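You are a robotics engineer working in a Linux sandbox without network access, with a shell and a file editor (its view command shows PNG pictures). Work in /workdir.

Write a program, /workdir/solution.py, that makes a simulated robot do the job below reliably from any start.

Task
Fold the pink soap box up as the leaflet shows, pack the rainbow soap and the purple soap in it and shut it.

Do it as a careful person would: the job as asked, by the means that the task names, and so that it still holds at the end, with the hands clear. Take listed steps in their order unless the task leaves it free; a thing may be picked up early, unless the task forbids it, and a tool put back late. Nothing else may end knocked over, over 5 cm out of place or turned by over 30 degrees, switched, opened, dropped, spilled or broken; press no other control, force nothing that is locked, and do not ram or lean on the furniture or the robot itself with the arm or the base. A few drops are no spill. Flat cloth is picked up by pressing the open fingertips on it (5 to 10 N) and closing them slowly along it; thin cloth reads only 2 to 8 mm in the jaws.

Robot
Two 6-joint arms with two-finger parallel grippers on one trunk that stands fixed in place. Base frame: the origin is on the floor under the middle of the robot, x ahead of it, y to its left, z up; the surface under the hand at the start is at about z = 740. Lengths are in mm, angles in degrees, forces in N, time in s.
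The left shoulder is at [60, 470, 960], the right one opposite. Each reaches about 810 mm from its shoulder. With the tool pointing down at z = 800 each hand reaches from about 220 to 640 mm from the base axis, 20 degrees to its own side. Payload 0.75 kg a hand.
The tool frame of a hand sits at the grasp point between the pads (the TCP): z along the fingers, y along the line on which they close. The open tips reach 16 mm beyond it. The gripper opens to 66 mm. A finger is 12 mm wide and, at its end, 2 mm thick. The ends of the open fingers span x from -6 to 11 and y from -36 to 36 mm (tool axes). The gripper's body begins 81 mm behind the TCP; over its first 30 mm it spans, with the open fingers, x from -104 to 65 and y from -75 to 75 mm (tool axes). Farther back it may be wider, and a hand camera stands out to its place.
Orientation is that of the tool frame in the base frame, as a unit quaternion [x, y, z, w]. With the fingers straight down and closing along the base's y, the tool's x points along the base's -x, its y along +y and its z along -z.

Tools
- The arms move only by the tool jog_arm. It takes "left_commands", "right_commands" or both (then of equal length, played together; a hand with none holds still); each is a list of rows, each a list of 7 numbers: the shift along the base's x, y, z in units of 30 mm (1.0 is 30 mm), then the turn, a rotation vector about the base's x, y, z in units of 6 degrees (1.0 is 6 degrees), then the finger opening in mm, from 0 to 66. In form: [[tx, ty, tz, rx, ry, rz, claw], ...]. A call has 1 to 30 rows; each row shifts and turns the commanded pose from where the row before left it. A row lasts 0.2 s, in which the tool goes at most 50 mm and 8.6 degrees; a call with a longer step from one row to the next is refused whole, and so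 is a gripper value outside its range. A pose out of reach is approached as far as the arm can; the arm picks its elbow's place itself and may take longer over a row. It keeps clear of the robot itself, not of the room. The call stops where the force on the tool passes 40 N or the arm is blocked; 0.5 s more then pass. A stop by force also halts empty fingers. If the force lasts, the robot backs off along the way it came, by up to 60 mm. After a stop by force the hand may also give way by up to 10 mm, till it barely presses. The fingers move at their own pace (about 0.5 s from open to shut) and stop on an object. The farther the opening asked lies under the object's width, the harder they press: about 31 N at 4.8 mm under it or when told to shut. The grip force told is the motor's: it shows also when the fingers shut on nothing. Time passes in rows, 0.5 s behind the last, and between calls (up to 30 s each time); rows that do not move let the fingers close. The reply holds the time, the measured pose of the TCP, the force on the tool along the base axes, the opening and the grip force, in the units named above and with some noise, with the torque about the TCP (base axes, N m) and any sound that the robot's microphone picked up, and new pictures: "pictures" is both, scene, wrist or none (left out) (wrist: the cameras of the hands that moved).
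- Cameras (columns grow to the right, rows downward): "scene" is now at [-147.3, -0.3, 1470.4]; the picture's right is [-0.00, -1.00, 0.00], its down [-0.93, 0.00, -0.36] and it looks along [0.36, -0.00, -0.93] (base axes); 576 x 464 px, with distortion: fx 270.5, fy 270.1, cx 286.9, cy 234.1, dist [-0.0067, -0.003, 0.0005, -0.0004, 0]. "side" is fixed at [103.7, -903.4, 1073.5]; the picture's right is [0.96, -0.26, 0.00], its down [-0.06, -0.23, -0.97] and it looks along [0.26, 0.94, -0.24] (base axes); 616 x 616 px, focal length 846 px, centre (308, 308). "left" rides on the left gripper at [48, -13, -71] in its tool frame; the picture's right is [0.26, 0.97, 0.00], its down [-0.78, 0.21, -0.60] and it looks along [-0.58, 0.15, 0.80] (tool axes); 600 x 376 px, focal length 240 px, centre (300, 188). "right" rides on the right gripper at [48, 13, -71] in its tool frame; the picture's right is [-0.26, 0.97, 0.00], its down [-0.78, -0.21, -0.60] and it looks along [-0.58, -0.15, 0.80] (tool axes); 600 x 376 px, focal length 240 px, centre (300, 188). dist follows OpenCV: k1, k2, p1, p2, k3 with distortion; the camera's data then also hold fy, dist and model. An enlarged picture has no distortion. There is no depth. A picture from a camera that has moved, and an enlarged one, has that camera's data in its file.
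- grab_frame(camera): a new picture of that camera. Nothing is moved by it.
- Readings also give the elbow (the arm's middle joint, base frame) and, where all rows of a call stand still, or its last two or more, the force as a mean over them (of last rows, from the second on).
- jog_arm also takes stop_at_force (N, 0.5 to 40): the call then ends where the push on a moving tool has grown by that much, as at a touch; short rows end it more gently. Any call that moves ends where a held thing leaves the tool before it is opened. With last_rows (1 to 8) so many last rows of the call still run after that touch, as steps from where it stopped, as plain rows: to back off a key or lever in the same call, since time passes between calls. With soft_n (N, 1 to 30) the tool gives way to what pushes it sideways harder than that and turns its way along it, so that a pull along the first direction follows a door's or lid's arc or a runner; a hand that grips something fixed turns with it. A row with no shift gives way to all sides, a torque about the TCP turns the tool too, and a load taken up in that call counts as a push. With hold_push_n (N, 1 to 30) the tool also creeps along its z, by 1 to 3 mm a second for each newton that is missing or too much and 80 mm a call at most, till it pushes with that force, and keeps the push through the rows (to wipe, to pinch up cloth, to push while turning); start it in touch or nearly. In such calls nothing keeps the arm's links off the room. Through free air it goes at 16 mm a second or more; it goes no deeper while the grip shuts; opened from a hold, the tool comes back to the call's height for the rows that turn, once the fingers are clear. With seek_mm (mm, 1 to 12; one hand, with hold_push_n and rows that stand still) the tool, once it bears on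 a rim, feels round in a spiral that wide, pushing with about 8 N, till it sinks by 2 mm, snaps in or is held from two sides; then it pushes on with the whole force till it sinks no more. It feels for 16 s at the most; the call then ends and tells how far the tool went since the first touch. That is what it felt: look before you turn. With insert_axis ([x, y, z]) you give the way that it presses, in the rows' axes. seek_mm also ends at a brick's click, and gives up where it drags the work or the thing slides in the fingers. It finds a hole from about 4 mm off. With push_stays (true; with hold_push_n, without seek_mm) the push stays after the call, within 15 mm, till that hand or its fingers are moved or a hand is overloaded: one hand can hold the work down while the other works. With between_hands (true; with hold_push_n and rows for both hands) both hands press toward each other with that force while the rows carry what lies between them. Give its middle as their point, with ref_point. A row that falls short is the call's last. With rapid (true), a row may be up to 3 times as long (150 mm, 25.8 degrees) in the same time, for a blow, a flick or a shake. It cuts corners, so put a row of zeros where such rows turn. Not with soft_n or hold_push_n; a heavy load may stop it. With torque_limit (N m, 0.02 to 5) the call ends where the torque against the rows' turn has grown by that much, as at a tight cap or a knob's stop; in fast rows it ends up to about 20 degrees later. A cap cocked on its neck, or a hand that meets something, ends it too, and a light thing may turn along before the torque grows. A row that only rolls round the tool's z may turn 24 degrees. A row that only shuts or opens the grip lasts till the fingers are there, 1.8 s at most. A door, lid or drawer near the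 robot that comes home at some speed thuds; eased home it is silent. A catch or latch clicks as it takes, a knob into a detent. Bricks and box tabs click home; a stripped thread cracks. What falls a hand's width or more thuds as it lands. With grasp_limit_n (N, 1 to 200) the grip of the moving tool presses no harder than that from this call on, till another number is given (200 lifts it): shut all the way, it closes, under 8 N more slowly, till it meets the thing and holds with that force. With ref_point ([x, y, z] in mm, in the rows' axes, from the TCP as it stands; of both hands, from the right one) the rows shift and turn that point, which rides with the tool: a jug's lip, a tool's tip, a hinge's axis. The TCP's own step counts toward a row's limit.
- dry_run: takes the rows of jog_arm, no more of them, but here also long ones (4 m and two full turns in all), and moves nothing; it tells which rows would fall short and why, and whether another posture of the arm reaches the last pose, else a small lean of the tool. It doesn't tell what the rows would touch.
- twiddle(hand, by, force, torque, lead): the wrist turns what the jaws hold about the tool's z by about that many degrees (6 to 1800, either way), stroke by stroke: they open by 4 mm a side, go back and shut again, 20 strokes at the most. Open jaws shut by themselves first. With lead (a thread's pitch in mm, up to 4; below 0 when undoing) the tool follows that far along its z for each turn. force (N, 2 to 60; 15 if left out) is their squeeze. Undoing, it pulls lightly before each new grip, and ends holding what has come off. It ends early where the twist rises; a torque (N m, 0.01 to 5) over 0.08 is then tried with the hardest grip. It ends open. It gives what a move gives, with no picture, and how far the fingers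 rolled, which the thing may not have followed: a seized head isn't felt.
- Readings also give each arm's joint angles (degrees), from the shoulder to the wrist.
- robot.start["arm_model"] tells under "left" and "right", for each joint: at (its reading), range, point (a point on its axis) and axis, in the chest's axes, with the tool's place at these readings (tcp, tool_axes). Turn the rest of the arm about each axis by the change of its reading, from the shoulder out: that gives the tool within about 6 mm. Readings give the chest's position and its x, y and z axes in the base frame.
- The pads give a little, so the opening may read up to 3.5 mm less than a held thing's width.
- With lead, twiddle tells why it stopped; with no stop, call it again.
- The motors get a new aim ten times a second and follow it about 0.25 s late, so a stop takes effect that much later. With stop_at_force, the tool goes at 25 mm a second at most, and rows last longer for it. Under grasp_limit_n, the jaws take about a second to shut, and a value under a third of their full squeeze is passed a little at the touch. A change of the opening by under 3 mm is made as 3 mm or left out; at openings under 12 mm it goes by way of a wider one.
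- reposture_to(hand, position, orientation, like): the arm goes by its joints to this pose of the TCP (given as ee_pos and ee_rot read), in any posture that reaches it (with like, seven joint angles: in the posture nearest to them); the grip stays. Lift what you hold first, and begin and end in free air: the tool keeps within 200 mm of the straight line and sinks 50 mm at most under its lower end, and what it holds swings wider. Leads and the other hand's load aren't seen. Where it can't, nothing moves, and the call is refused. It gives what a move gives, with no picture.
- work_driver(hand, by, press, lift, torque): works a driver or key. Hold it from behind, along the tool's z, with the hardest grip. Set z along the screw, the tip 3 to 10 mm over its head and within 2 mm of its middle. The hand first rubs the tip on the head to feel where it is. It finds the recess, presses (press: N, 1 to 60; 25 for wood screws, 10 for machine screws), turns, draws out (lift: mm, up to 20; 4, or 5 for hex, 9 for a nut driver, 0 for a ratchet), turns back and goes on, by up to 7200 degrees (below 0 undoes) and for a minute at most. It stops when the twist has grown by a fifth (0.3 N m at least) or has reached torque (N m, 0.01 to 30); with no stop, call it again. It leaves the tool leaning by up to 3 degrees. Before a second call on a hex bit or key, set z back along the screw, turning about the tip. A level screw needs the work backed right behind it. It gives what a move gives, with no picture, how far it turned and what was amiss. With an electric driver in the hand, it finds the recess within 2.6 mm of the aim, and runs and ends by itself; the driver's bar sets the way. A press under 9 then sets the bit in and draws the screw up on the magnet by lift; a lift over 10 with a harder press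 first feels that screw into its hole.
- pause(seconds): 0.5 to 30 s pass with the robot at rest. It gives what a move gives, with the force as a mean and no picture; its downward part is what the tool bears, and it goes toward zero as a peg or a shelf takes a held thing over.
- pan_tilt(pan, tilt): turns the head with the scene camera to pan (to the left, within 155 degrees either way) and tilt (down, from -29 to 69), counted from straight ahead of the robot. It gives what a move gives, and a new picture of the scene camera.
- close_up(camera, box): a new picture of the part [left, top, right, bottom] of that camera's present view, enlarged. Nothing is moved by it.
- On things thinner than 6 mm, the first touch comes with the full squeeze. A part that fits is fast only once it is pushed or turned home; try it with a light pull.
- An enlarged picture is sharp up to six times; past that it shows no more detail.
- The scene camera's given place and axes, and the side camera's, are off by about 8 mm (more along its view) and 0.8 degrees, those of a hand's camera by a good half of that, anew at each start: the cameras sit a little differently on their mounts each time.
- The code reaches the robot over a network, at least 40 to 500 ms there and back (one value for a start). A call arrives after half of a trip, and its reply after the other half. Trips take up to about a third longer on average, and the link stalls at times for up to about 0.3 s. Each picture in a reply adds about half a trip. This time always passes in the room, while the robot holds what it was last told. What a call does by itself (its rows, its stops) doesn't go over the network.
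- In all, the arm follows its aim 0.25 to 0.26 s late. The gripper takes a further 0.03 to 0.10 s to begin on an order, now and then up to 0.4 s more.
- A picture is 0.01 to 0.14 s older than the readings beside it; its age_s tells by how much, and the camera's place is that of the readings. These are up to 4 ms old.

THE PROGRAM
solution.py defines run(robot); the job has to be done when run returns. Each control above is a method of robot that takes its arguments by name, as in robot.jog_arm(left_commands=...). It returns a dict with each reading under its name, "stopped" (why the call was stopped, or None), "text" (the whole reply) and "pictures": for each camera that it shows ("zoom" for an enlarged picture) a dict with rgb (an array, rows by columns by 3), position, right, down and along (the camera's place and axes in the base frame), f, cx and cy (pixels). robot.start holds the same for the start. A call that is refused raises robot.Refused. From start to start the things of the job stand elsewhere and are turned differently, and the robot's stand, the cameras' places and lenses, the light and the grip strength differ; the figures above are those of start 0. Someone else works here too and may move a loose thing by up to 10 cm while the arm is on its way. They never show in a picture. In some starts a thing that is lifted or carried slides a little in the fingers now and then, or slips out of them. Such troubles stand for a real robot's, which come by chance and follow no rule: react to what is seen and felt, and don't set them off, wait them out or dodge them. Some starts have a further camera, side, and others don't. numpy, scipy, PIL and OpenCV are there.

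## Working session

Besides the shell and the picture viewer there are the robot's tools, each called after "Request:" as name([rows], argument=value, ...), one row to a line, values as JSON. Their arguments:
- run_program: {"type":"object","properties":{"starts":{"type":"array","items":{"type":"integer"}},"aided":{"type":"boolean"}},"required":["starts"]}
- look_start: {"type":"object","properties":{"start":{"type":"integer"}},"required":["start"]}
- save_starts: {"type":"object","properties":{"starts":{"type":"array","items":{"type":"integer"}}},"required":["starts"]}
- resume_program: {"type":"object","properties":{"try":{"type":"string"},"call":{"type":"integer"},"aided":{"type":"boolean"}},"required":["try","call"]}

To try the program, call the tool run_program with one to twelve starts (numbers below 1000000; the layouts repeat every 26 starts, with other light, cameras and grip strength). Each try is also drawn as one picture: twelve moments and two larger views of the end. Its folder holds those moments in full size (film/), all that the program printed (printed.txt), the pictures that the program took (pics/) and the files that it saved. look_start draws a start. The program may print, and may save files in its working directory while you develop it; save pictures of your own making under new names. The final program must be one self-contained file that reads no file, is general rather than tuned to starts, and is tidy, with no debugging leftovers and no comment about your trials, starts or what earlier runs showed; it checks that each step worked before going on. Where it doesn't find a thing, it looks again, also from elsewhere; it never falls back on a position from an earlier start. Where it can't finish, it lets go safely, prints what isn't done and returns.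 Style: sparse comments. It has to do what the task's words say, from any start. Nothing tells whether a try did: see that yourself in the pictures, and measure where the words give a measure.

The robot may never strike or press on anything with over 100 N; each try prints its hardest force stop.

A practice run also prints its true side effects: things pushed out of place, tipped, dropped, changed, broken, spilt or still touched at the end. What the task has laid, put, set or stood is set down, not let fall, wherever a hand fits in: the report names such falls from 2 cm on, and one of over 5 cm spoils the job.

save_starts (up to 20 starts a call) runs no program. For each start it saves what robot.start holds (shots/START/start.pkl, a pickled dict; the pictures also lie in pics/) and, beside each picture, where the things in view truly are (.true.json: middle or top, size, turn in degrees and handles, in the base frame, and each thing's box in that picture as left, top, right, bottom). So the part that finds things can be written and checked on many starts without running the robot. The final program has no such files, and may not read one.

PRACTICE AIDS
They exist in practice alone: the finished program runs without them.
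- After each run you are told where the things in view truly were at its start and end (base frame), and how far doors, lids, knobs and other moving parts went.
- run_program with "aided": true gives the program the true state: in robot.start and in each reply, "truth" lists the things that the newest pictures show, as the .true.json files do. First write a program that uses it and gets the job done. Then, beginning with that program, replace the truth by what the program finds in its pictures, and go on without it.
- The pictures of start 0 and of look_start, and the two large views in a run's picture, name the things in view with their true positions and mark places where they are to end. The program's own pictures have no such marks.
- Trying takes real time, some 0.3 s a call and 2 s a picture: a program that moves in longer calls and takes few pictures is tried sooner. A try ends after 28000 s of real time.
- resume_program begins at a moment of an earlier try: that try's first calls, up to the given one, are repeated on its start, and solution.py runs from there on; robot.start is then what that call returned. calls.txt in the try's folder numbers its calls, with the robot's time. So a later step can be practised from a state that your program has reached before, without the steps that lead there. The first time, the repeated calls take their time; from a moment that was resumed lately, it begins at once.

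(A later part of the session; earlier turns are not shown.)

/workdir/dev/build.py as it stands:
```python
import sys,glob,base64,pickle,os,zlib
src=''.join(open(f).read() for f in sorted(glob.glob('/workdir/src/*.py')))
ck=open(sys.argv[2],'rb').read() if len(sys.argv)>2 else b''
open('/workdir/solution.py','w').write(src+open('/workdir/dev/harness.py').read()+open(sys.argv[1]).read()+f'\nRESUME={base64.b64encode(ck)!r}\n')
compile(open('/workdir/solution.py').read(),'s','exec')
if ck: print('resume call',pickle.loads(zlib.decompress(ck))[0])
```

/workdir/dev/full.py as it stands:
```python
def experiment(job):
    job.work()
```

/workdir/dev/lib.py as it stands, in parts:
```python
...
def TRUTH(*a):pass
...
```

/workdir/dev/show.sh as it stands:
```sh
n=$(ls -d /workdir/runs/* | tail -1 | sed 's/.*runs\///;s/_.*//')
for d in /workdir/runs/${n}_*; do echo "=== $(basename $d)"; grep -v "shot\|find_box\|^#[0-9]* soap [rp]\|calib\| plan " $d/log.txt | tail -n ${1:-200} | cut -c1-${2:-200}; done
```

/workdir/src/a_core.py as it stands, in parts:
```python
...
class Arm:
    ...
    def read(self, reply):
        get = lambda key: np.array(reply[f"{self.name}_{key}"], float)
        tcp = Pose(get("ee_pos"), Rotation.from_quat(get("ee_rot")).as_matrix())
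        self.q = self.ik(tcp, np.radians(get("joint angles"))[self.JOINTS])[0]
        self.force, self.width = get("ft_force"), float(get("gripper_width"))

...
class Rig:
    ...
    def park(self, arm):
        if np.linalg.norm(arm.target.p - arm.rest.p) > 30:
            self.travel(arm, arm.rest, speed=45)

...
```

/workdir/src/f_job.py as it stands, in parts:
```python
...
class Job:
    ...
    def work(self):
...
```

```bash
cd /workdir && sh dev/show.sh 28
```

```text
=== 076_start0
#237 [-10 41 14] [-16.9  44.1] |  {IW:27.5 FW:79.1 RS:82.8}
#241 locate left [[132 1.00] [126 1.00]] [ 1.9 -0.7  1.1] {front wall:52.2 wall top:48.7 left side:81.0 right side:80.0} |  {IW:12.6 WT:45.2 FW:49.1 LS:80.5 RS:81.0 LFE:85.3 RFE:84.6} err [-4.3  1.8  
#241 == curled t 569 real 132
#244 press right -14.0 [-4.7 -4.4 22.2]
#245 press right -19.7 [-1.9 -0.8 26.8]
#246 press right -22.4 [-2.1 -1.7 29. ]
#249 [[57 37] [29 57]] -0.41 0.18 -1.5 [1.3 1] | 
#251 [[42 36] [14 57]] -0.54 1.3 0.80 [2.2 0] |  {WT:46.5 FW:56.5}
#253 [[28 34] [0 57]] 0.75 0.22 -0.34 [1.3 0] |  {WT:54.3 FW:65.5}
#255 [[17 32] [-11 56]] 0.47 0.69 -1.1 [1.4 0] |  {WT:56.1 FW:75.5 RFE:86.0}
#257 [[7 30] [-20 53]] -0.01 -0.03 0.33 [1.2 0] |  {WT:60.5 IW:14.1 FW:83.6 LFE:89.1 RFE:88.8}
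#261 [[4 26] [-24 46]] 0.99 -0.00 -0.31 [3.3 2] |  {WT:72.6 IW:23.8 FW:80.6 LFE:87.5 RFE:87.5 LS:82.2 RS:82.2}
#264 [[3 23] [-24 38]] -1.6 0.86 1.0 [4.4 1] |  {WT:74.0 IW:30.5 FW:88.2 LFE:97.4 RFE:97.4 LS:85.4 RS:85.4}
#266 STOP stopped in row 2 (left hand): the held thing left the tool; the commanded pose is now the  True
#268 [[3 20] [-23 30]] -0.53 1.2 -1.6 [0.15 1] |  {WT:95.5 FW:90.9 IW:24.5 LFE:94.1 RFE:94.1 LS:90.2 RS:90.2}
#270 [[2 17] [-21 23]] -0.39 1.5 0.33 [1.6 0] |  {WT:97.3 IW:39.6 LFE:92.1 RFE:92.0}
#272 STOP stopped in row 2 (left hand): the held thing left the tool; the commanded pose is now the  True
#275 [[2 12] [-20 16]] -0.68 0.50 -0.26 [2.1 2] |  {IW:54.6 WT:98.2 LFE:89.6 RFE:89.6}
#277 STOP stopped in row 2 (left hand): the held thing left the tool; the commanded pose is now the  True
#280 [[2 9] [-19 11]] 0.45 3.4 -1.6 [6.6 2] |  {IW:58.9 WT:97.2 FW:88.1} at [386.  72. 168.   0.]
#282 rock -9 0 4.7 25.1 0 |  {IW:55.3}
#284 rock -7 0 5.2 17.9 0 |  {IW:81.9 WT:82.3 LS:89.0 RS:89.1}
#286 rock -5 15 4.5 13.3 0 |  {FW:89.4 IW:107 BW:-1.2 WT:71.2 LID:1.1}
#288 TEXT [heard: click, click stops so far: 1, the hardest at 46 N]
#288 rock -4 0 5.0 8.8 2 |  {IW:100 BW:-0.0 WT:80.3 LS:88.0 RS:88.0}
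#291 locate left [[44 1.00] [41 1.00]] [1.2 0.8 0.1] {} |  {IW:98.4} err [-3.1  1.6  0.9]
#293 == front_wall t 628 real 229
#293 end t 628 real 229
```

```bash
cd /workdir && cat > src/g_run.py <<'E'


def run(robot):
    job = Job(robot)
    try:
        job.work()
    except Failed as trouble:
        print(f"Not finished: {trouble}. Done so far: {', '.join(job.done) or 'nothing'}.")
    for arm in job.rig.arms:
        with suppress(Failed, robot.Refused):
            job.rig.park(arm)
E
python3 - <<'E'
J='/workdir/src/f_job.py'
s=open(J).read()
a='''        for arm in self.rig.arms:
            self.rig.park(arm)
'''
assert s.endswith(a); open(J,'w').write(s[:-len(a)])
open('/workdir/dev/full.py','w').write('''def experiment(job):
    try:
        job.work()
    finally:
        for arm in job.rig.arms: job.rig.park(arm)
        TRUTH("final", "left")
''')
E
python3 dev/build.py dev/full.py
```

```text
(no output)
```

Request:
run_program(starts=[10,3,25,6,13,16,18,0], aided=true)

```text
start 10: the program ran to its end; ended at 940 s after 447 calls; force stops 0; side effects: none; picture: runs/077_start10/film.png
truly, at the start (base frame, mm): pink soap box middle [328.0, 167.0, 741.0], turned -147.0 degrees; rainbow soap middle [294.0, -324.0, 758.0], turned -20.0 degrees; pink soap box inside top [329.0, 166.0, 743.0], turned -147.0 degrees; purple soap middle [334.0, -236.0, 758.0], turned -27.0 degrees; pink soap box left side middle [416.0, 224.0, 741.0], turned to 0.0 degrees (shut 90.0, open 0.0); pink soap box back wall middle [366.0, 109.0, 741.0], turned to -0.0 degrees (shut 90.0, open 0.0); pink soap box left back ear middle [453.0, 166.0, 741.0], turned to 0.0 degrees (shut 90.0, open 0.0); pink soap box front wall middle [290.0,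 226.0, 741.0], turned to -0.0 degrees (shut 90.0, open 0.0); pink soap box left front ear middle [377.0, 283.0, 741.0], turned to 0.0 degrees (shut 90.0, open 0.0); pink soap box wall top middle [278.0, 244.0, 741.0], turned to -0.0 degrees (shut 90.0, open 0.0); pink soap box left lid wing middle [481.0, 104.0, 741.0], turned to 0.0 degrees (shut 90.0, open 0.0); pink soap box lid middle [400.0, 55.0, 741.0], turned to -0.0 degrees (shut 90.0, open 0.0); pink soap box inner wall middle [267.0, 262.0, 741.0], turned to -0.0 degrees (shut 90.0, open 0.0); soap board middle [314.0, -280.0, 743.0], turned -24.0 degrees; pink soap box right side middle [240.0, 111.0, 741.0], turned to 0.0 degrees (shut 90.0, open 0.0); pink soap box right back ear middle [277.0, 53.0, 741.0], turned to 0.0 degrees (shut 90.0, open 0.0)
truly, at the end (base frame, mm): pink soap box middle [383.0, 40.0, 741.0], turned 0.0 degrees; rainbow soap middle [346.0, 40.0, 755.0], turned -89.0 degrees; pink soap box inside top [383.0, 41.0, 743.0], turned 0.0 degrees; purple soap middle [414.0, 41.0, 755.0], turned -89.0 degrees; soap board middle [314.0, -280.0, 743.0], turned -24.0 degrees; pink soap box lid flap middle [382.0, 221.0, 780.0], turned to 61.3 degrees (shut 90.0, open 0.0); pink soap box left lid wing middle [303.0, 171.0, 769.0], turned to 99.7 degrees (shut 90.0, open 0.0); pink soap box lid middle [382.0, 172.0, 756.0], turned to 8.3 degrees (shut 90.0, open 0.0); pink soap box right lid wing middle [462.0, 172.0, 769.0], turned to 99.9 degrees (shut 90.0, open 0.0); pink soap box back wall middle [383.0, 109.0, 743.0], turned to 5.5 degrees (shut 90.0, open 0.0); pink soap box left back ear middle [316.0, 89.0, 760.0], turned to 85.4 degrees (shut 90.0, open 0.0); pink soap box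 right back ear middle [449.0, 90.0, 760.0], turned to 85.2 degrees (shut 90.0, open 0.0)
truly, parts that move: pink soap box left side turns from 90 (shut) to 0 (open) degrees: 0 at the start, 0 to 137.4 on the way, 88 at the end; pink soap box back wall turns from 90 (shut) to 0 (open) degrees: -0 at the start, -0.4 to 19.1 on the way, 5.5 at the end; pink soap box left back ear turns from 90 (shut) to 0 (open) degrees: 0 at the start, -6.7 to 145.3 on the way, 85.4 at the end; pink soap box front wall turns from 90 (shut) to 0 (open) degrees: -0 at the start, -0.1 to 93.8 on the way, 89.2 at the end; pink soap box left front ear turns from 90 (shut) to 0 (open) degrees: 0 at the start, -6.7 to 144.6 on the way, 89.4 at the end; pink soap box wall top turns from 90 (shut) to 0 (open) degrees: -0 at the start, -0 to 98.4 on the way, 80.9 at the end; pink soap box left lid wing turns from 90 (shut) to 0 (open) degrees: 0 at the start, 0 to 172 on the way, 99.7 at the end; pink soap box lid turns from 90 (shut) to 0 (open) degrees: -0 at the start, -0.1 to 29.6 on the way, 8.3 at the end
EXC ['measuring', 'left side', 'right side', 'front wall', 'left lid wing', 'right lid wing', 'lid flap']

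start 3: the program ran to its end; ended at 1112 s after 473 calls; force stops 0; side effects: none; picture: runs/077_start3/film.png
truly, at the start (base frame, mm): pink soap box middle [391.0, 170.0, 741.0], turned -180.0 degrees; rainbow soap middle [380.0, -108.0, 758.0], turned -169.0 degrees; pink soap box inside top [391.0, 168.0, 743.0], turned -180.0 degrees; purple soap middle [391.0, -204.0, 758.0], turned -176.0 degrees; soap board middle [386.0, -156.0, 743.0], turned -173.0 degrees; pink soap box lid flap middle [391.0, -24.0, 741.0], turned to 0.0 degrees (shut 90.0, open 0.0); pink soap box front wall middle [391.0, 240.0, 741.0], turned to -0.0 degrees (shut 90.0, open 0.0); pink soap box wall top middle [391.0, 261.0, 741.0], turned to -0.0 degrees (shut 90.0, open 0.0); pink soap box inner wall middle [391.0, 282.0, 741.0], turned to -0.0 degrees (shut 90.0, open 0.0); pink soap box right side middle [286.0, 170.0, 741.0], turned to 0.0 degrees (shut 90.0, open 0.0); pink soap box right front ear middle [286.0, 240.0, 741.0], turned to 0.0 degrees (shut 90.0, open 0.0); pink soap box back wall middle [391.0, 100.0, 741.0], turned to -0.0 degrees (shut 90.0, open 0.0); pink soap box right lid wing middle [296.0, 33.0, 741.0], turned to 0.0 degrees (shut 90.0, open 0.0); pink soap box right back ear middle [286.0, 101.0, 741.0], turned to 0.0 degrees (shut 90.0, open 0.0); pink soap box left side middle [495.0, 170.0, 741.0], turned to 0.0 degrees (shut 90.0, open 0.0); pink soap box left front ear middle [495.0, 240.0, 741.0], turned to 0.0 degrees (shut 90.0, open 0.0)
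truly, at the end (base frame, mm): pink soap box middle [374.0, 36.0, 741.0], turned 1.0 degrees; rainbow soap middle [333.0, 26.0, 755.0], turned -91.0 degrees; pink soap box inside top [374.0, 37.0, 743.0], turned 1.0 degrees; purple soap middle [403.0, 36.0, 755.0], turned 92.0 degrees; pink soap box lid flap middle [371.0, 220.0, 770.0], turned to 60.3 degrees (shut 90.0, open 0.0); pink soap box lid middle [371.0, 169.0, 749.0], turned to 9.6 degrees (shut 90.0, open 0.0); pink soap box left lid wing middle [292.0, 168.0, 762.0], turned to 100.8 degrees (shut 90.0, open 0.0); pink soap box right lid wing middle [452.0, 171.0, 762.0], turned to 95.6 degrees (shut 90.0, open 0.0); soap board middle [386.0, -156.0, 743.0], turned -173.0 degrees; pink soap box back wall middle [373.0, 105.0, 742.0], turned to 0.1 degrees (shut 90.0, open 0.0); pink soap box left back ear middle [306.0, 85.0, 760.0], turned to 84.2 degrees (shut 90.0, open 0.0); pink soap box right back ear middle [439.0, 87.0, 760.0], turned to 84.7 degrees (shut 90.0, open 0.0)
truly, parts that move: pink soap box lid flap turns from 90 (shut) to 0 (open) degrees: 0 at the start, 0 to 102.6 on the way, 60.3 at the end; pink soap box front wall turns from 90 (shut) to 0 (open) degrees: -0 at the start, -0.1 to 94.9 on the way, 89.2 at the end; pink soap box wall top turns from 90 (shut) to 0 (open) degrees: -0 at the start, -0 to 91.9 on the way, 80.1 at the end; pink soap box inner wall turns from 90 (shut) to 0 (open) degrees: -0 at the start, -0 to 110.1 on the way, 98.6 at the end; pink soap box right side turns from 90 (shut) to 0 (open) degrees: 0 at the start, 0 to 139.4 on the way, 87.9 at the end; pink soap box right front ear turns from 90 (shut) to 0 (open) degrees: 0 at the start, -10.9 to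 140.9 on the way, 89.4 at the end; pink soap box back wall turns from 90 (shut) to 0 (open) degrees: -0 at the start, -0.2 to 14.6 on the way, 0.1 at the end; pink soap box right lid wing turns from 90 (shut) to 0 (open) degrees: 0 at the start, -0.1 to 163.6 on the way, 95.6 at the end
EXC ['measuring', 'left side', 'right side', 'front wall', 'left lid wing', 'right lid wing', 'lid flap']

start 25: the program ran to its end; ended at 1157 s after 561 calls; force stops 1, the hardest at 42 N; side effects: none; picture: runs/077_start25/film.png
truly, at the start (base frame, mm): pink soap box middle [376.0, 97.0, 741.0], turned -7.0 degrees; rainbow soap middle [499.0, -362.0, 758.0], turned 3.0 degrees; pink soap box inside top [376.0, 98.0, 743.0], turned -7.0 degrees; purple soap middle [500.0, -266.0, 758.0], turned -4.0 degrees; soap board middle [500.0, -314.0, 743.0], turned -1.0 degrees; pink soap box front wall middle [367.0, 27.0, 741.0], turned to -0.0 degrees (shut 90.0, open 0.0); pink soap box wall top middle [365.0, 6.0, 741.0], turned to -0.0 degrees (shut 90.0, open 0.0); pink soap box inner wall middle [362.0, -15.0, 741.0], turned to -0.0 degrees (shut 90.0, open 0.0); pink soap box left front ear middle [264.0, 39.0, 741.0], turned to 0.0 degrees (shut 90.0, open 0.0); pink soap box left side middle [272.0, 109.0, 741.0], turned to 0.0 degrees (shut 90.0, open 0.0); pink soap box right front ear middle [471.0, 14.0, 741.0], turned to 0.0 degrees (shut 90.0, open 0.0); pink soap box back wall middle [384.0, 166.0, 741.0], turned to -0.0 degrees (shut 90.0, open 0.0); pink soap box right side middle [480.0, 84.0, 741.0], turned to 0.0 degrees (shut 90.0, open 0.0); pink soap box left back ear middle [280.0, 177.0, 741.0], turned to 0.0 degrees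 (shut 90.0, open 0.0); pink soap box right back ear middle [487.0, 152.0, 741.0], turned to 0.0 degrees (shut 90.0, open 0.0); pink soap box lid middle [392.0, 230.0, 741.0], turned to -0.0 degrees (shut 90.0, open 0.0)
truly, at the end (base frame, mm): pink soap box middle [407.0, 72.0, 741.0], turned 159.0 degrees; rainbow soap middle [499.0, -362.0, 758.0], turned 3.0 degrees; pink soap box inside top [406.0, 71.0, 743.0], turned 159.0 degrees; purple soap middle [500.0, -266.0, 758.0], turned -4.0 degrees; soap board middle [500.0, -314.0, 743.0], turned -1.0 degrees; pink soap box inner wall middle [432.0, 138.0, 796.0], turned to 1.3 degrees (shut 90.0, open 0.0); pink soap box right front ear middle [361.0, 144.0, 763.0], turned to 85.8 degrees (shut 90.0, open 0.0); pink soap box wall top middle [433.0, 140.0, 775.0], turned to 37.8 degrees (shut 90.0, open 0.0); pink soap box front wall middle [429.0, 130.0, 756.0], turned to 55.2 degrees (shut 90.0, open 0.0); pink soap box right side middle [323.0, 105.0, 759.0], turned to 79.2 degrees (shut 90.0, open 0.0); pink soap box lid flap middle [336.0, -109.0, 742.0], turned to 0.1 degrees (shut 90.0, open 0.0); pink soap box left front ear middle [488.0, 94.0, 763.0], turned to 86.4 degrees (shut 90.0, open 0.0); pink soap box left lid wing middle [445.0, -89.0, 742.0], turned to 0.1 degrees (shut 90.0, open 0.0)
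truly, parts that move: pink soap box front wall turns from 90 (shut) to 0 (open) degrees: -0 at the start, -0 to 103.2 on the way, 55.2 at the end; pink soap box wall top turns from 90 (shut) to 0 (open) degrees: -0 at the start, -0 to 76.2 on the way, 37.8 at the end; pink soap box inner wall turns from 90 (shut) to 0 (open) degrees: -0 at the start, -1.5 to 13.5 on the way, 1.3 at the end; pink soap box left front ear turns from 90 (shut) to 0 (open) degrees: 0 at the start, -3.2 to 146 on the way, 86.4 at the end; pink soap box left side turns from 90 (shut) to 0 (open) degrees: 0 at the start, -0.1 to 135.8 on the way, 78.7 at the end; pink soap box right front ear turns from 90 (shut) to 0 (open) degrees: 0 at the start, -1.4 to 144.6 on the way, 85.8 at the end; pink soap box back wall turns from 90 (shut) to 0 (open) degrees: -0 at the start, -0.3 to 5.8 on the way, 0 at the end; pink soap box right side turns from 90 (shut) to 0 (open) degrees: 0 at the start, 0 to 134.9 on the way, 79.2 at the end
EXC ['measuring', 'left side', 'right side']

start 6: the program ran to its end; ended at 1151 s after 532 calls; force stops 1, the hardest at 41 N; side effects: none; picture: runs/077_start6/film.png
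truly, at the start (base frame, mm): pink soap box middle [327.0, 244.0, 741.0], turned 8.0 degrees; rainbow soap middle [495.0, -44.0, 758.0], turned 83.0 degrees; pink soap box inside top [327.0, 245.0, 743.0], turned 8.0 degrees; purple soap middle [401.0, -26.0, 758.0], turned 76.0 degrees; soap board middle [448.0, -35.0, 743.0], turned 79.0 degrees; pink soap box back wall middle [318.0, 313.0, 741.0], turned to -0.0 degrees (shut 90.0, open 0.0); pink soap box lid middle [309.0, 377.0, 741.0], turned to -0.0 degrees (shut 90.0, open 0.0); pink soap box right back ear middle [421.0, 326.0, 741.0], turned to 0.0 degrees (shut 90.0, open 0.0); pink soap box right lid wing middle [402.0, 392.0, 741.0], turned to 0.0 degrees (shut 90.0, open 0.0); pink soap box lid flap middle [301.0, 436.0, 741.0], turned to 0.0 degrees (shut 90.0, open 0.0); pink soap box right side middle [431.0, 258.0, 741.0], turned to 0.0 degrees (shut 90.0, open 0.0); pink soap box inner wall middle [342.0, 132.0, 741.0], turned to -0.0 degrees (shut 90.0, open 0.0); pink soap box left back ear middle [214.0, 298.0, 741.0], turned to 0.0 degrees (shut 90.0, open 0.0); pink soap box left lid wing middle [215.0, 366.0, 741.0], turned to 0.0 degrees (shut 90.0, open 0.0); pink soap box wall top middle [339.0, 153.0, 741.0], turned to -0.0 degrees (shut 90.0, open 0.0); pink soap box front wall middle [337.0, 174.0, 741.0], turned to -0.0 degrees (shut 90.0, open 0.0)
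truly, at the end (base frame, mm): pink soap box middle [328.0, 142.0, 741.0], turned -2.0 degrees; rainbow soap middle [292.0, 133.0, 755.0], turned 88.0 degrees; pink soap box inside top [328.0, 144.0, 743.0], turned -2.0 degrees; purple soap middle [361.0, 143.0, 755.0], turned 88.0 degrees; pink soap box lid flap middle [329.0, 199.0, 869.0], turned to 61.0 degrees (shut 90.0, open 0.0); pink soap box lid middle [330.0, 214.0, 817.0], turned to 40.2 degrees (shut 90.0, open 0.0); pink soap box right lid wing middle [409.0, 199.0, 818.0], turned to 98.2 degrees (shut 90.0, open 0.0); pink soap box left lid wing middle [250.0, 203.0, 818.0], turned to 99.8 degrees (shut 90.0, open 0.0); pink soap box back wall middle [329.0, 205.0, 756.0], turned to 52.2 degrees (shut 90.0, open 0.0); pink soap box right back ear middle [395.0, 190.0, 760.0], turned to 84.9 degrees (shut 90.0, open 0.0); pink soap box left back ear middle [263.0, 194.0, 760.0], turned to 85.7 degrees (shut 90.0, open 0.0); pink soap box right side middle [415.0, 139.0, 760.0], turned to 88.2 degrees (shut 90.0, open 0.0); pink soap box left side middle [240.0, 145.0, 760.0], turned to 88.1 degrees (shut 90.0, open 0.0); pink soap box wall top middle [326.0, 93.0, 778.0], turned to 80.0 degrees (shut 90.0, open 0.0); pink soap box inner wall middle [326.0, 97.0, 761.0], turned to 98.7 degrees (shut 90.0, open 0.0); pink soap box right front ear middle [391.0, 92.0, 760.0], turned to 89.4 degrees (shut 90.0, open 0.0)
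truly, parts that move: pink soap box back wall turns from 90 (shut) to 0 (open) degrees: -0 at the start, -0.3 to 91.7 on the way, 52.2 at the end; pink soap box lid turns from 90 (shut) to 0 (open) degrees: -0 at the start, -0.3 to 71.7 on the way, 40.2 at the end; pink soap box right back ear turns from 90 (shut) to 0 (open) degrees: 0 at the start, -6.9 to 142.9 on the way, 84.9 at the end; pink soap box right lid wing turns from 90 (shut) to 0 (open) degrees: 0 at the start, 0 to 169.5 on the way, 98.2 at the end; pink soap box lid flap turns from 90 (shut) to 0 (open) degrees: 0 at the start, 0 to 104.5 on the way, 61 at the end; pink soap box right side turns from 90 (shut) to 0 (open) degrees: 0 at the start, 0 to 137.5 on the way, 88.2 at the end; pink soap box inner wall turns from 90 (shut) to 0 (open) degrees: -0 at the start, -0 to 108.1 on the way, 98.7 at the end; pink soap box left back ear turns from 90 (shut) to 0 (open) degrees: 0 at the start, -5.8 to 145.5 on the way, 85.7 at the end
EXC ['measuring', 'right side', 'left side', 'front wall', 'left lid wing', 'right lid wing', 'lid flap']

start 13: the program ran to its end; ended at 1085 s after 531 calls; force stops 1, the hardest at 40 N; side effects: none; picture: runs/077_start13/film.png
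truly, at the start (base frame, mm): pink soap box middle [331.0, 227.0, 741.0], turned -123.0 degrees; rainbow soap middle [367.0, -187.0, 758.0], turned 36.0 degrees; pink soap box inside top [332.0, 226.0, 743.0], turned -123.0 degrees; purple soap middle [317.0, -106.0, 758.0], turned 29.0 degrees; pink soap box back wall middle [389.0, 189.0, 741.0], turned to -0.0 degrees (shut 90.0, open 0.0); pink soap box lid middle [443.0, 153.0, 741.0], turned to -0.0 degrees (shut 90.0, open 0.0); pink soap box front wall middle [272.0, 265.0, 741.0], turned to -0.0 degrees (shut 90.0, open 0.0); pink soap box left side middle [388.0, 314.0, 741.0], turned to 0.0 degrees (shut 90.0, open 0.0); pink soap box left back ear middle [445.0, 276.0, 741.0], turned to 0.0 degrees (shut 90.0, open 0.0); pink soap box right side middle [273.0, 139.0, 741.0], turned to 0.0 degrees (shut 90.0, open 0.0); pink soap box right back ear middle [331.0, 102.0, 741.0], turned to 0.0 degrees (shut 90.0, open 0.0); pink soap box wall top middle [254.0, 277.0, 741.0], turned to -0.0 degrees (shut 90.0, open 0.0); soap board middle [342.0, -147.0, 743.0], turned 32.0 degrees; pink soap box left lid wing middle [497.0, 231.0, 741.0], turned to 0.0 degrees (shut 90.0, open 0.0); pink soap box left front ear middle [329.0, 353.0, 741.0], turned to 0.0 degrees (shut 90.0, open 0.0); pink soap box right lid wing middle [393.0, 73.0, 741.0], turned to 0.0 degrees (shut 90.0, open 0.0)
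truly, at the end (base frame, mm): pink soap box middle [356.0, 83.0, 741.0], turned 0.0 degrees; rainbow soap middle [324.0, 81.0, 755.0], turned -91.0 degrees; pink soap box inside top [356.0, 84.0, 743.0], turned 0.0 degrees; purple soap middle [391.0, 82.0, 755.0], turned -90.0 degrees; pink soap box lid flap middle [356.0, 139.0, 870.0], turned to 57.1 degrees (shut 90.0, open 0.0); pink soap box lid middle [356.0, 154.0, 817.0], turned to 40.9 degrees (shut 90.0, open 0.0); pink soap box right lid wing middle [436.0, 141.0, 818.0], turned to 100.3 degrees (shut 90.0, open 0.0); pink soap box left lid wing middle [276.0, 141.0, 818.0], turned to 99.8 degrees (shut 90.0, open 0.0); pink soap box back wall middle [356.0, 145.0, 756.0], turned to 52.3 degrees (shut 90.0, open 0.0); pink soap box right back ear middle [423.0, 133.0, 760.0], turned to 85.3 degrees (shut 90.0, open 0.0); soap board middle [342.0, -146.0, 743.0], turned 32.0 degrees; pink soap box left back ear middle [290.0, 132.0, 760.0], turned to 84.8 degrees (shut 90.0, open 0.0); pink soap box right side middle [443.0, 83.0, 760.0], turned to 88.2 degrees (shut 90.0, open 0.0)
truly, parts that move: pink soap box back wall turns from 90 (shut) to 0 (open) degrees: -0 at the start, -0.3 to 91.7 on the way, 52.3 at the end; pink soap box lid turns from 90 (shut) to 0 (open) degrees: -0 at the start, -0.2 to 73 on the way, 40.9 at the end; pink soap box front wall turns from 90 (shut) to 0 (open) degrees: -0 at the start, -0 to 94.4 on the way, 89.2 at the end; pink soap box left side turns from 90 (shut) to 0 (open) degrees: 0 at the start, 0 to 137.9 on the way, 88 at the end; pink soap box left back ear turns from 90 (shut) to 0 (open) degrees: 0 at the start, -7.7 to 143.6 on the way, 84.8 at the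 end; pink soap box right side turns from 90 (shut) to 0 (open) degrees: 0 at the start, 0 to 136.4 on the way, 88.2 at the end; pink soap box right back ear turns from 90 (shut) to 0 (open) degrees: 0 at the start, -4.5 to 144.7 on the way, 85.3 at the end; pink soap box wall top turns from 90 (shut) to 0 (open) degrees: -0 at the start, -0 to 95.7 on the way, 80.2 at the end
EXC ['measuring', 'left side', 'right side', 'front wall', 'left lid wing', 'right lid wing', 'lid flap']

start 16: the program ran to its end; ended at 716 s after 327 calls; force stops 1, the hardest at 40 N; side effects: none; picture: runs/077_start16/film.png
truly, at the start (base frame, mm): pink soap box middle [304.0, 155.0, 741.0], turned 6.0 degrees; rainbow soap middle [359.0, -67.0, 758.0], turned -122.0 degrees; pink soap box inside top [304.0, 156.0, 743.0], turned 6.0 degrees; purple soap middle [437.0, -124.0, 758.0], turned -129.0 degrees; pink soap box right back ear middle [400.0, 234.0, 741.0], turned to 0.0 degrees (shut 90.0, open 0.0); pink soap box right side middle [408.0, 166.0, 741.0], turned to 0.0 degrees (shut 90.0, open 0.0); pink soap box back wall middle [297.0, 224.0, 741.0], turned to -0.0 degrees (shut 90.0, open 0.0); pink soap box right lid wing middle [384.0, 300.0, 741.0], turned to 0.0 degrees (shut 90.0, open 0.0); pink soap box lid middle [290.0, 288.0, 741.0], turned to -0.0 degrees (shut 90.0, open 0.0); pink soap box right front ear middle [415.0, 96.0, 741.0], turned to 0.0 degrees (shut 90.0, open 0.0); pink soap box front wall middle [311.0, 85.0, 741.0], turned to -0.0 degrees (shut 90.0, open 0.0); pink soap box lid flap middle [283.0, 348.0, 741.0], turned to 0.0 degrees (shut 90.0, open 0.0); pink soap box wall top middle [314.0, 64.0, 741.0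], turned to -0.0 degrees (shut 90.0, open 0.0); pink soap box left back ear middle [193.0, 212.0, 741.0], turned to 0.0 degrees (shut 90.0, open 0.0); pink soap box inner wall middle [316.0, 43.0, 741.0], turned to -0.0 degrees (shut 90.0, open 0.0); pink soap box left side middle [200.0, 144.0, 741.0], turned to 0.0 degrees (shut 90.0, open 0.0)
truly, at the end (base frame, mm): pink soap box middle [347.0, 194.0, 741.0], turned 140.0 degrees; rainbow soap middle [359.0, -67.0, 758.0], turned -122.0 degrees; pink soap box inside top [346.0, 193.0, 743.0], turned 140.0 degrees; purple soap middle [437.0, -124.0, 758.0], turned -129.0 degrees; pink soap box inner wall middle [398.0, 254.0, 790.0], turned to -1.4 degrees (shut 90.0, open 0.0); pink soap box right front ear middle [328.0, 276.0, 762.0], turned to 85.0 degrees (shut 90.0, open 0.0); pink soap box wall top middle [398.0, 254.0, 769.0], turned to 51.9 degrees (shut 90.0, open 0.0); pink soap box front wall middle [390.0, 244.0, 753.0], turned to 41.2 degrees (shut 90.0, open 0.0); pink soap box right side middle [279.0, 252.0, 759.0], turned to 81.5 degrees (shut 90.0, open 0.0); pink soap box left front ear middle [432.0, 189.0, 763.0], turned to 83.3 degrees (shut 90.0, open 0.0); pink soap box right back ear middle [262.0, 201.0, 762.0], turned to 84.1 degrees (shut 90.0, open 0.0); pink soap box left side middle [415.0, 136.0, 759.0], turned to 80.2 degrees (shut 90.0, open 0.0); pink soap box back wall middle [302.0, 141.0, 741.0], turned to 0.0 degrees (shut 90.0, open 0.0); pink soap box left back ear middle [368.0, 112.0, 763.0], turned to 86.0 degrees (shut 90.0, open 0.0); soap board middle [398.0, -96.0, 743.0], turned -126.0 degrees; pink soap box right lid wing middle [187.0, 152.0, 742.0], turned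 to 0.1 degrees (shut 90.0, open 0.0)
truly, parts that move: pink soap box right back ear turns from 90 (shut) to 0 (open) degrees: 0 at the start, -19.6 to 143 on the way, 84.1 at the end; pink soap box right side turns from 90 (shut) to 0 (open) degrees: 0 at the start, 0 to 142.9 on the way, 81.5 at the end; pink soap box back wall turns from 90 (shut) to 0 (open) degrees: -0 at the start, -0.2 to 0.4 on the way, 0 at the end; pink soap box right lid wing turns from 90 (shut) to 0 (open) degrees: 0 at the start, 0 to 0.2 on the way, 0.1 at the end; pink soap box lid turns from 90 (shut) to 0 (open) degrees: -0 at the start, -0.2 to 0.1 on the way, 0.1 at the end; pink soap box right front ear turns from 90 (shut) to 0 (open) degrees: 0 at the start, -19.6 to 144 on the way, 85 at the end; pink soap box front wall turns from 90 (shut) to 0 (open) degrees: -0 at the start, -0.1 to 95.2 on the way, 41.2 at the end; pink soap box lid flap turns from 90 (shut) to 0 (open) degrees: 0 at the start, 0 to 0.1 on the way, 0.1 at the end
EXC ['measuring', 'right side', 'left side']

start 18: the program ran to its end; ended at 1041 s after 496 calls; force stops 0; side effects: none; picture: runs/077_start18/film.png
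truly, at the start (base frame, mm): pink soap box middle [274.0, 105.0, 741.0], turned -79.0 degrees; rainbow soap middle [396.0, -175.0, 758.0], turned 19.0 degrees; pink soap box inside top [275.0, 105.0, 743.0], turned -79.0 degrees; purple soap middle [371.0, -82.0, 758.0], turned 12.0 degrees; pink soap box back wall middle [342.0, 118.0, 741.0], turned to -0.0 degrees (shut 90.0, open 0.0); pink soap box lid middle [405.0, 131.0, 741.0], turned to -0.0 degrees (shut 90.0, open 0.0); pink soap box left back ear middle [321.0, 220.0, 741.0], turned to 0.0 degrees (shut 90.0, open 0.0); pink soap box right back ear middle [361.0, 16.0, 741.0], turned to 0.0 degrees (shut 90.0, open 0.0); soap board middle [383.0, -129.0, 743.0], turned 15.0 degrees; pink soap box left side middle [253.0, 207.0, 741.0], turned to 0.0 degrees (shut 90.0, open 0.0); pink soap box left lid wing middle [389.0, 224.0, 741.0], turned to 0.0 degrees (shut 90.0, open 0.0); pink soap box right lid wing middle [426.0, 38.0, 741.0], turned to 0.0 degrees (shut 90.0, open 0.0); pink soap box right side middle [294.0, 2.0, 741.0], turned to 0.0 degrees (shut 90.0, open 0.0); pink soap box front wall middle [205.0, 91.0, 741.0], turned to -0.0 degrees (shut 90.0, open 0.0); pink soap box lid flap middle [464.0, 143.0, 741.0], turned to 0.0 degrees (shut 90.0, open 0.0); pink soap box wall top middle [184.0, 87.0, 741.0], turned to -0.0 degrees (shut 90.0, open 0.0)
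truly, at the end (base frame, mm): pink soap box middle [341.0, 123.0, 741.0], turned 1.0 degrees; rainbow soap middle [396.0, -175.0, 758.0], turned 19.0 degrees; pink soap box inside top [341.0, 125.0, 743.0], turned 1.0 degrees; purple soap middle [359.0, 157.0, 755.0], turned -79.0 degrees; pink soap box lid flap middle [336.0, 306.0, 771.0], turned to 61.4 degrees (shut 90.0, open 0.0); pink soap box right lid wing middle [418.0, 258.0, 763.0], turned to 97.9 degrees (shut 90.0, open 0.0); pink soap box lid middle [338.0, 257.0, 750.0], turned to 10.3 degrees (shut 90.0, open 0.0); pink soap box left lid wing middle [258.0, 255.0, 763.0], turned to 100.0 degrees (shut 90.0, open 0.0); pink soap box back wall middle [339.0, 193.0, 741.0], turned to -0.0 degrees (shut 90.0, open 0.0); pink soap box right back ear middle [407.0, 180.0, 759.0], turned to 69.3 degrees (shut 90.0, open 0.0); pink soap box left back ear middle [273.0, 172.0, 759.0], turned to 83.5 degrees (shut 90.0, open 0.0); soap board middle [383.0, -129.0, 743.0], turned 15.0 degrees; pink soap box right side middle [427.0, 125.0, 760.0], turned to 89.5 degrees (shut 90.0, open 0.0); pink soap box left side middle [254.0, 121.0, 760.0], turned to 89.5 degrees (shut 90.0, open 0.0); pink soap box wall top middle [342.0, 74.0, 777.0], turned to 94.2 degrees (shut 90.0, open 0.0)
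truly, parts that move: pink soap box back wall turns from 90 (shut) to 0 (open) degrees: -0 at the start, -0.1 to 11.9 on the way, -0 at the end; pink soap box lid turns from 90 (shut) to 0 (open) degrees: -0 at the start, -0.4 to 42.6 on the way, 10.3 at the end; pink soap box left back ear turns from 90 (shut) to 0 (open) degrees: 0 at the start, -7.9 to 143.4 on the way, 83.5 at the end; pink soap box right back ear turns from 90 (shut) to 0 (open) degrees: 0 at the start, -3.1 to 144.7 on the way, 69.3 at the end; pink soap box left side turns from 90 (shut) to 0 (open) degrees: 0 at the start, 0 to 138 on the way, 89.5 at the end; pink soap box left lid wing turns from 90 (shut) to 0 (open) degrees: 0 at the start, -0.2 to 172 on the way, 100 at the end; pink soap box right lid wing turns from 90 (shut) to 0 (open) degrees: 0 at the start, -0.1 to 169.5 on the way, 97.9 at the end; pink soap box right side turns from 90 (shut) to 0 (open) degrees: 0 at the start, 0 to 135.8 on the way, 89.5 at the end
EXC ['measuring', 'left side', 'right side', 'front wall', 'left lid wing', 'right lid wing', 'lid flap']

start 0: the program ran to its end; ended at 1155 s after 554 calls; force stops 3, the hardest at 45 N; side effects: none; picture: runs/077_start0/film.png
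truly, at the start (base frame, mm): pink soap box middle [259.0, 41.0, 741.0], turned -102.0 degrees; rainbow soap middle [352.0, -259.0, 758.0], turned -169.0 degrees; pink soap box inside top [260.0, 41.0, 743.0], turned -102.0 degrees; purple soap middle [363.0, -354.0, 758.0], turned -176.0 degrees; pink soap box lid middle [390.0, 12.0, 741.0], turned to -0.0 degrees (shut 90.0, open 0.0); pink soap box back wall middle [327.0, 26.0, 741.0], turned to -0.0 degrees (shut 90.0, open 0.0); pink soap box right lid wing middle [371.0, -80.0, 741.0], turned to 0.0 degrees (shut 90.0, open 0.0); pink soap box lid flap middle [448.0, -1.0, 741.0], turned to 0.0 degrees (shut 90.0, open 0.0); pink soap box right back ear middle [303.0, -75.0, 741.0], turned to 0.0 degrees (shut 90.0, open 0.0); pink soap box left lid wing middle [412.0, 104.0, 741.0], turned to 0.0 degrees (shut 90.0, open 0.0); pink soap box left back ear middle [348.0, 128.0, 741.0], turned to 0.0 degrees (shut 90.0, open 0.0); pink soap box right side middle [236.0, -61.0, 741.0], turned to 0.0 degrees (shut 90.0, open 0.0); pink soap box left side middle [281.0, 144.0, 741.0], turned to 0.0 degrees (shut 90.0, open 0.0); pink soap box front wall middle [190.0, 56.0, 741.0], turned to -0.0 degrees (shut 90.0, open 0.0); pink soap box left front ear middle [212.0, 158.0, 741.0], turned to 0.0 degrees (shut 90.0, open 0.0); soap board middle [358.0, -307.0, 743.0], turned -173.0 degrees
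truly, at the end (base frame, mm): pink soap box middle [393.0, 66.0, 741.0], turned 0.0 degrees; rainbow soap middle [353.0, 71.0, 755.0], turned 91.0 degrees; pink soap box inside top [393.0, 68.0, 743.0], turned 0.0 degrees; purple soap middle [424.0, 69.0, 755.0], turned 90.0 degrees; soap board middle [358.0, -307.0, 743.0], turned -173.0 degrees; pink soap box lid flap middle [393.0, 123.0, 869.0], turned to 59.8 degrees (shut 90.0, open 0.0); pink soap box lid middle [393.0, 137.0, 817.0], turned to 40.6 degrees (shut 90.0, open 0.0); pink soap box left lid wing middle [314.0, 125.0, 818.0], turned to 100.3 degrees (shut 90.0, open 0.0); pink soap box right lid wing middle [473.0, 124.0, 818.0], turned to 100.4 degrees (shut 90.0, open 0.0); pink soap box back wall middle [393.0, 129.0, 756.0], turned to 52.2 degrees (shut 90.0, open 0.0); pink soap box left back ear middle [327.0, 116.0, 760.0], turned to 85.5 degrees (shut 90.0, open 0.0); pink soap box right back ear middle [460.0, 116.0, 760.0], turned to 84.9 degrees (shut 90.0, open 0.0)
truly, parts that move: pink soap box lid turns from 90 (shut) to 0 (open) degrees: -0 at the start, -0.1 to 71.9 on the way, 40.6 at the end; pink soap box back wall turns from 90 (shut) to 0 (open) degrees: -0 at the start, -0.8 to 91.3 on the way, 52.2 at the end; pink soap box right lid wing turns from 90 (shut) to 0 (open) degrees: 0 at the start, -0.1 to 172 on the way, 100.4 at the end; pink soap box lid flap turns from 90 (shut) to 0 (open) degrees: 0 at the start, 0 to 102.5 on the way, 59.8 at the end; pink soap box right back ear turns from 90 (shut) to 0 (open) degrees: 0 at the start, -9.9 to 141.8 on the way, 84.9 at the end; pink soap box left lid wing turns from 90 (shut) to 0 (open) degrees: 0 at the start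, -0.3 to 172 on the way, 100.3 at the end; pink soap box left back ear turns from 90 (shut) to 0 (open) degrees: 0 at the start, -4.2 to 145.2 on the way, 85.5 at the end; pink soap box right side turns from 90 (shut) to 0 (open) degrees: 0 at the start, 0 to 138.9 on the way, 88.2 at the end
EXC ['measuring', 'right side', 'left side', 'front wall', 'left lid wing', 'right lid wing', 'lid flap']
```

```bash
cd /workdir; for s in 10 3 18; do echo "=== $s"; awk '/== lid_flap/{f=1} f' runs/077_start$s/log.txt | grep -v "find_box\|soap [rp]\| plan \|^ \|^Trace" | cut -c1-190 | head -24; done
```

```text
=== 10
#393 == lid_flap t 826 real 1088
#393 slide [left left side 1 0] [[377 39.6 -10.2] [380 40.0 0.0]] 3
#396 locate left [[121 0.86] [121 0.88]] [ 3.3 -0.4  0.1] {} |  err [-1.5  0.3 -0.3]
#397 carry 2.1
#400 locate left [[135 0.85] [135 0.85]] [ 0.9 -1.3 -0.5] {} |  {BW:5.5} err [-1.1  0.7 -0.1] at [382.  38.   0.   0.]
#400 do soaps and lid [380.9  38.7  -0.1] 0.13 right [[[27 180 90] None] [90 None] [0 None]]
#403 locate right [[85 1.00] [89 1.00]] [-0.5 -0.8 -0.6] {} |  err [-1.6 -0.   0.1]
#407 soap grip 49.4
#410 in hand [1.2 1.3 0. ] | err [-2.9 -0.6 -2.8] -0.55
#416 locate right [[86 1.00] [88 0.99]] [ 2.   1.5 -0.8] {} |  err [-0.6 -0.6  0.3] at [383.  40.   0.   0.]
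#420 soap grip 49.4
#423 in hand [ 1.2  1.3 -0. ] | err [-2.5 -1.3 -3.5] -1.4
#427 TROUBLE the rainbow soap doesn't lie right in the box | 
#433 survey err [-0.4  1.5 -0. ]
#433 TROUBLE there is no place within reach for the soaps and lid | 
#438 survey err [-0.3  1.7  0.1]
#438 TROUBLE there is no place within reach for the soaps and lid | 
#443 survey err [-0.4  1.7  0.1]
#443 TROUBLE there is no place within reach for the soaps and lid | 
#447 final
#447 Traceback (most recent call last):
<run_path>.Failed: there is no place within reach for the soaps and lid

#447 end t 940 real 1230
=== 3
#418 == lid_flap t 981 real 1284
#418 slide [left left side 1 0] [[379 58.6 -9.7] [380 40.0 0.0]] 3
#422 locate left [[87 0.85] [90 0.85]] [-2.3  0.6 -0.8] {} |  {BW:0.40} err [2.9 1.3 0.6]
#423 carry 1.9
#426 locate left [[132 0.84] [126 0.84]] [-2.  -0.4 -1.6] {} |  err [3.  1.6 0.2] at [375.  38.   0.   0.]
#426 do soaps and lid [378.   39.6   0.2] 0.14 right [[[27 180 90] None] [90 None] [0 None]]
#429 locate right [[91 1.00] [88 1.00]] [-2.3  0.3  0. ] {} |  err [0.8 1.9 0.2]
#433 soap grip 49.1
#436 in hand [-0.5 -2.1  0. ] | err [ 1.6  0.  -7.6] -0.66
#442 locate right [[85 1.00] [87 1.00]] [ 2.4  1.9 -0.5] {} |  err [2.2 1.8 0.5] at [376.  40.   0.   0.]
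#446 soap grip 49.1
#449 in hand [ 5.1 11.5 -0. ] | err [ 8.1 14.5 -6.5] 14.3
#453 TROUBLE the rainbow soap doesn't lie right in the box |  at [374.  36.   1.   0.]
#459 survey err [ 5.7  2.4 -0. ]
#459 TROUBLE there is no place within reach for the soaps and lid | 
#464 survey err [5.7 2.8 0. ]
#464 TROUBLE there is no place within reach for the soaps and lid | 
#469 survey err [5.6 2.3 0. ]
#469 TROUBLE there is no place within reach for the soaps and lid | 
#473 final
#473 Traceback (most recent call last):
<run_path>.Failed: there is no place within reach for the soaps and lid

#473 end t 1111 real 1413
=== 18
#453 == lid_flap t 937 real 1247
#453 slide [left right side 1 25] [[323 100 -39.8] [340 80.0 -0.00]] 6
#456 locate left [[132 1.00] [145 1.00]] [ 1.1  0.2 -0. ] {} |  {BW:0.10} err [ 2.6 -0.5 -0.9] at [321. 101. -39.   0.]
#457 carry 1.8
#460 locate left [[121 1.00] [126 1.00]] [-0.3  1.4 -1.7] {} |  err [ 1.7 -0.6 -0.7] at [338.  82.   1.   0.]
#460 do soaps and lid [339.7  81.4   0.3] 0.22 right [[[27 180 90] None] [90 None] [0 None]]
#463 locate right [[89 1.00] [89 1.00]] [ 2.8 -0.9 -0.7] {} |  err [ 4.5 -1.5 -0.9]
#468 soap grip 49.1
#472 in hand [-0.4 -2.9 -0. ] | err [ 3.7 -2.5 -1.2] -0.78
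#476 TROUBLE the purple soap doesn't lie right in the box |  {WT:94.2 IW:84.7 RS:89.5 RBE:69.3 LS:89.5} at [341. 123.   1.   0.]
#482 survey {LID:10.3} err [4.4 1.4 0.4]
#482 TROUBLE there is no place within reach for the soaps and lid | 
#487 survey err [4.3 1.3 0.5]
#487 TROUBLE there is no place within reach for the soaps and lid | 
#492 survey err [4.4 1.4 0.4]
#492 TROUBLE there is no place within reach for the soaps and lid | 
#496 final
#496 Traceback (most recent call last):
<run_path>.Failed: there is no place within reach for the soaps and lid

#496 end t 1041 real 1353
```

```bash
cd /workdir && for s in 6 13 0; do echo "=== $s"; awk '/== packed/{f=1} f' runs/077_start$s/log.txt | grep -v "find_box\|soap [rp]\| plan \|^ \|^Trace" | cut -c1-190 | head -20; done
```

```text
=== 6
#465 == packed t 1030 real 1306
#469 locate right [[80 1.00] [77 1.00]] [ 0.1 -2.1 -0.6] {} |  {LID:13.2} err [-7.5 -2.2 -0.3]
#472 locate left [[50 0.58] [59 0.94]] [ 0.7  5.1 -2.5] {} |  err [-6.8  3.  -0.3]
#476 lid [88 28 34 40] [ 0.7 -0.6 -1.3] |  {LID:47.6 BW:74.4}
#481 lid [84 73 40 45] [-0.4  1.5 -2.2] |  {LID:64.1 BW:90.7 RBE:90.1 LBE:90.1}
#484 tuck [ -0.6 -55.3  40.3] |  {LID:65.4 LF:72.3} at [330. 118.   0.   0.]
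#486 tuck [ -0.6 -50.6  39.3] |  {LF:81.0 LID:67.0 FW:90.7 RFE:91.2 LFE:91.2} at [330. 120.   0.   0.]
#488 tuck [ -0.1 -42.3  39.4] |  {LF:82.7 LID:71.0} at [330. 127.   0.   0.]
#490 tuck [ -0.1 -39.3  39.1] |  at [331. 130.   0.   0.]
#492 STOP stopped in row 8 (left hand): the force on the tool passed its limit at 41 N (the readings True
#493 TROUBLE stopped in row 8 (left hand): the force on the tool passed its limit at 41 N (the readings are from after the stop); the commanded pose is now the measured one |  {LF:83.7 RBE:1
#498 LAG right [-2.4 -0.4 -8.4]
#500 survey {LF:61.1 LID:40.2 BW:51.7 RBE:84.9 LBE:85.7 RFE:89.4} err [80.3 18.2 85.1] at [328. 142.  -2.   0.]
#500 slide [left right side -1 0] [[408 160 83.1] [320 120 0.00]] 10
#502 locate left [[0 0.02] [41 0.40]] [0. 0. 0.] {} |  {FW:89.2} err [80.3 18.2 85.1]
#504 locate left [[0 0.0] [0 0.0]] [0. 0. 0.] {} |  err [80.3 18.2 85.1]
#505 TROUBLE the box isn't where it was expected | 
#511 survey err [79.6 17.9 84.9]
#511 slide [left right side -1 0] [[408 160 82.9] [320 120 0.0]] 10
#513 locate left [[0 0.00] [42 0.43]] [0. 0. 0.] {} |  err [79.6 17.9 84.9]
=== 13
#465 == packed t 968 real 1271
#468 locate right [[71 1.00] [69 1.00]] [-0.2  0.8 -0.5] {} |  err [0.8 5.6 1.3]
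#471 locate left [[39 1.00] [39 1.00]] [ 1.8 -0.3 -0. ] {} |  err [2.6 5.3 1.1]
#475 lid [88 28 34 40] [-0.3 -1.2 -0.6] |  {LID:27.9 BW:89.3 LBE:89.4}
#480 lid [84 73 40 45] [-0.8  0.5  0.2] |  {LID:64.6 LF:54.8 BW:90.8 RBE:90.2} at [360.  57.  -1.   0.]
#483 tuck [  0.5 -61.8  36.3] |  {LID:68.1 LF:60.7}
#485 tuck [ -1.9 -50.8  35.1] |  {LF:75.7 LID:73.0} at [360.  62.   0.   0.]
#487 tuck [ -0.3 -48.6  33.9] |  {LF:76.9 LFE:91.1 LBE:91.2 RBE:91.3}
#489 tuck [  0.7 -47.6  33.8] |  {LBE:95.6 RBE:95.7} at [361.  64.   0.   0.]
#491 STOP stopped in row 8 (left hand): the force on the tool passed its limit at 40 N (the readings True
#492 TROUBLE stopped in row 8 (left hand): the force on the tool passed its limit at 40 N (the readings are from after the stop); the commanded pose is now the measured one |  {LF:77.9 LID:7
#499 survey {LF:57.1 LID:40.9 BW:52.2 RBE:85.3 LBE:84.8} err [87.1 18.  83.5] at [356.  83.   0.   0.]
#499 slide [left right side -1 0] [[443 101 83.5] [360 60.0 -0.00]] 10
#501 locate left [[0 0.0] [42 0.27]] [0. 0. 0.] {} |  {BW:53.4} err [87.1 18.  83.5]
#503 locate left [[0 0.0] [30 0.43]] [0. 0. 0.] {} |  {BW:52.3} err [87.1 18.  83.5]
#504 TROUBLE the box isn't where it was expected | 
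#510 survey err [77.8 17.8 83.4]
#510 slide [left right side -1 0] [[434 101 83.4] [360 60.0 0.00]] 10
#512 locate left [[0 0.03] [0 0.03]] [0. 0. 0.] {} |  err [77.8 17.8 83.4]
#514 locate left [[0 0.0] [13 0.28]] [0. 0. 0.] {} |  err [77.8 17.8 83.4]
=== 0
#488 == packed t 1032 real 1354
#491 locate right [[91 1.00] [92 0.99]] [-2.4 -0.3  2.2] {} |  err [-5.1  8.5  1.2]
#494 locate left [[73 1.00] [22 0.73]] [-0.4 -5.5  0.1] {} |  err [-5.5  2.   0.7]
#498 lid [88 28 34 40] [-1.3 -2.7  1.8] |  {LID:26.5 BW:90.7}
#503 lid [84 73 40 45] [-2.   0.4  0.8] |  {LID:65.0 LBE:90.2 RBE:90.2}
#506 tuck [ -0.5 -58.5  41.1] |  {LF:71.8 LID:69.7}
#508 tuck [  0.8 -54.5  39.6] |  {LF:80.1 FW:90.8 RFE:91.1 LFE:91.1} at [389.  38.   0.   0.]
#510 tuck [  3.6 -49.6  39.7] |  {LF:81.2 LID:71.9} at [389.  42.   1.   0.]
#512 tuck [  7.6 -49.1  39.7] |  {LBE:99.6 RBE:99.4}
#514 STOP stopped in row 9 (left hand): the force on the tool passed its limit at 40 N (the readings True
#515 TROUBLE stopped in row 9 (left hand): the force on the tool passed its limit at 40 N (the readings are from after the stop); the commanded pose is now the measured one |  at [391.  45. 
#522 survey {LF:59.9 LID:40.5 BW:48.8 LBE:85.5 RBE:84.4} err [77.6 17.5 83.8] at [393.  66.   0.   0.]
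#522 slide [left right side -1 -25] [[471 83.5 83.8] [380 40.0 0.00]] 10
#524 locate left [[0 0.0] [0 0.0]] [0. 0. 0.] {} |  {LID:41.7 BW:51.8 FW:89.2} err [77.6 17.5 83.8]
#526 locate left [[0 0.09] [39 0.28]] [0. 0. 0.] {} |  {LID:40.6} err [77.6 17.5 83.8]
#527 TROUBLE the box isn't where it was expected | 
#533 survey err [83.4 12.8 81.5]
#533 slide [left right side -1 -25] [[476 78.8 81.5] [380 40.0 0.0]] 10
#535 locate left [[0 0.0] [0 0.0]] [0. 0. 0.] {} |  {BW:52.9} err [83.4 12.8 81.5]
#537 locate left [[39 0.32] [40 0.32]] [0. 0. 0.] {} |  err [83.4 12.8 81.5]
```

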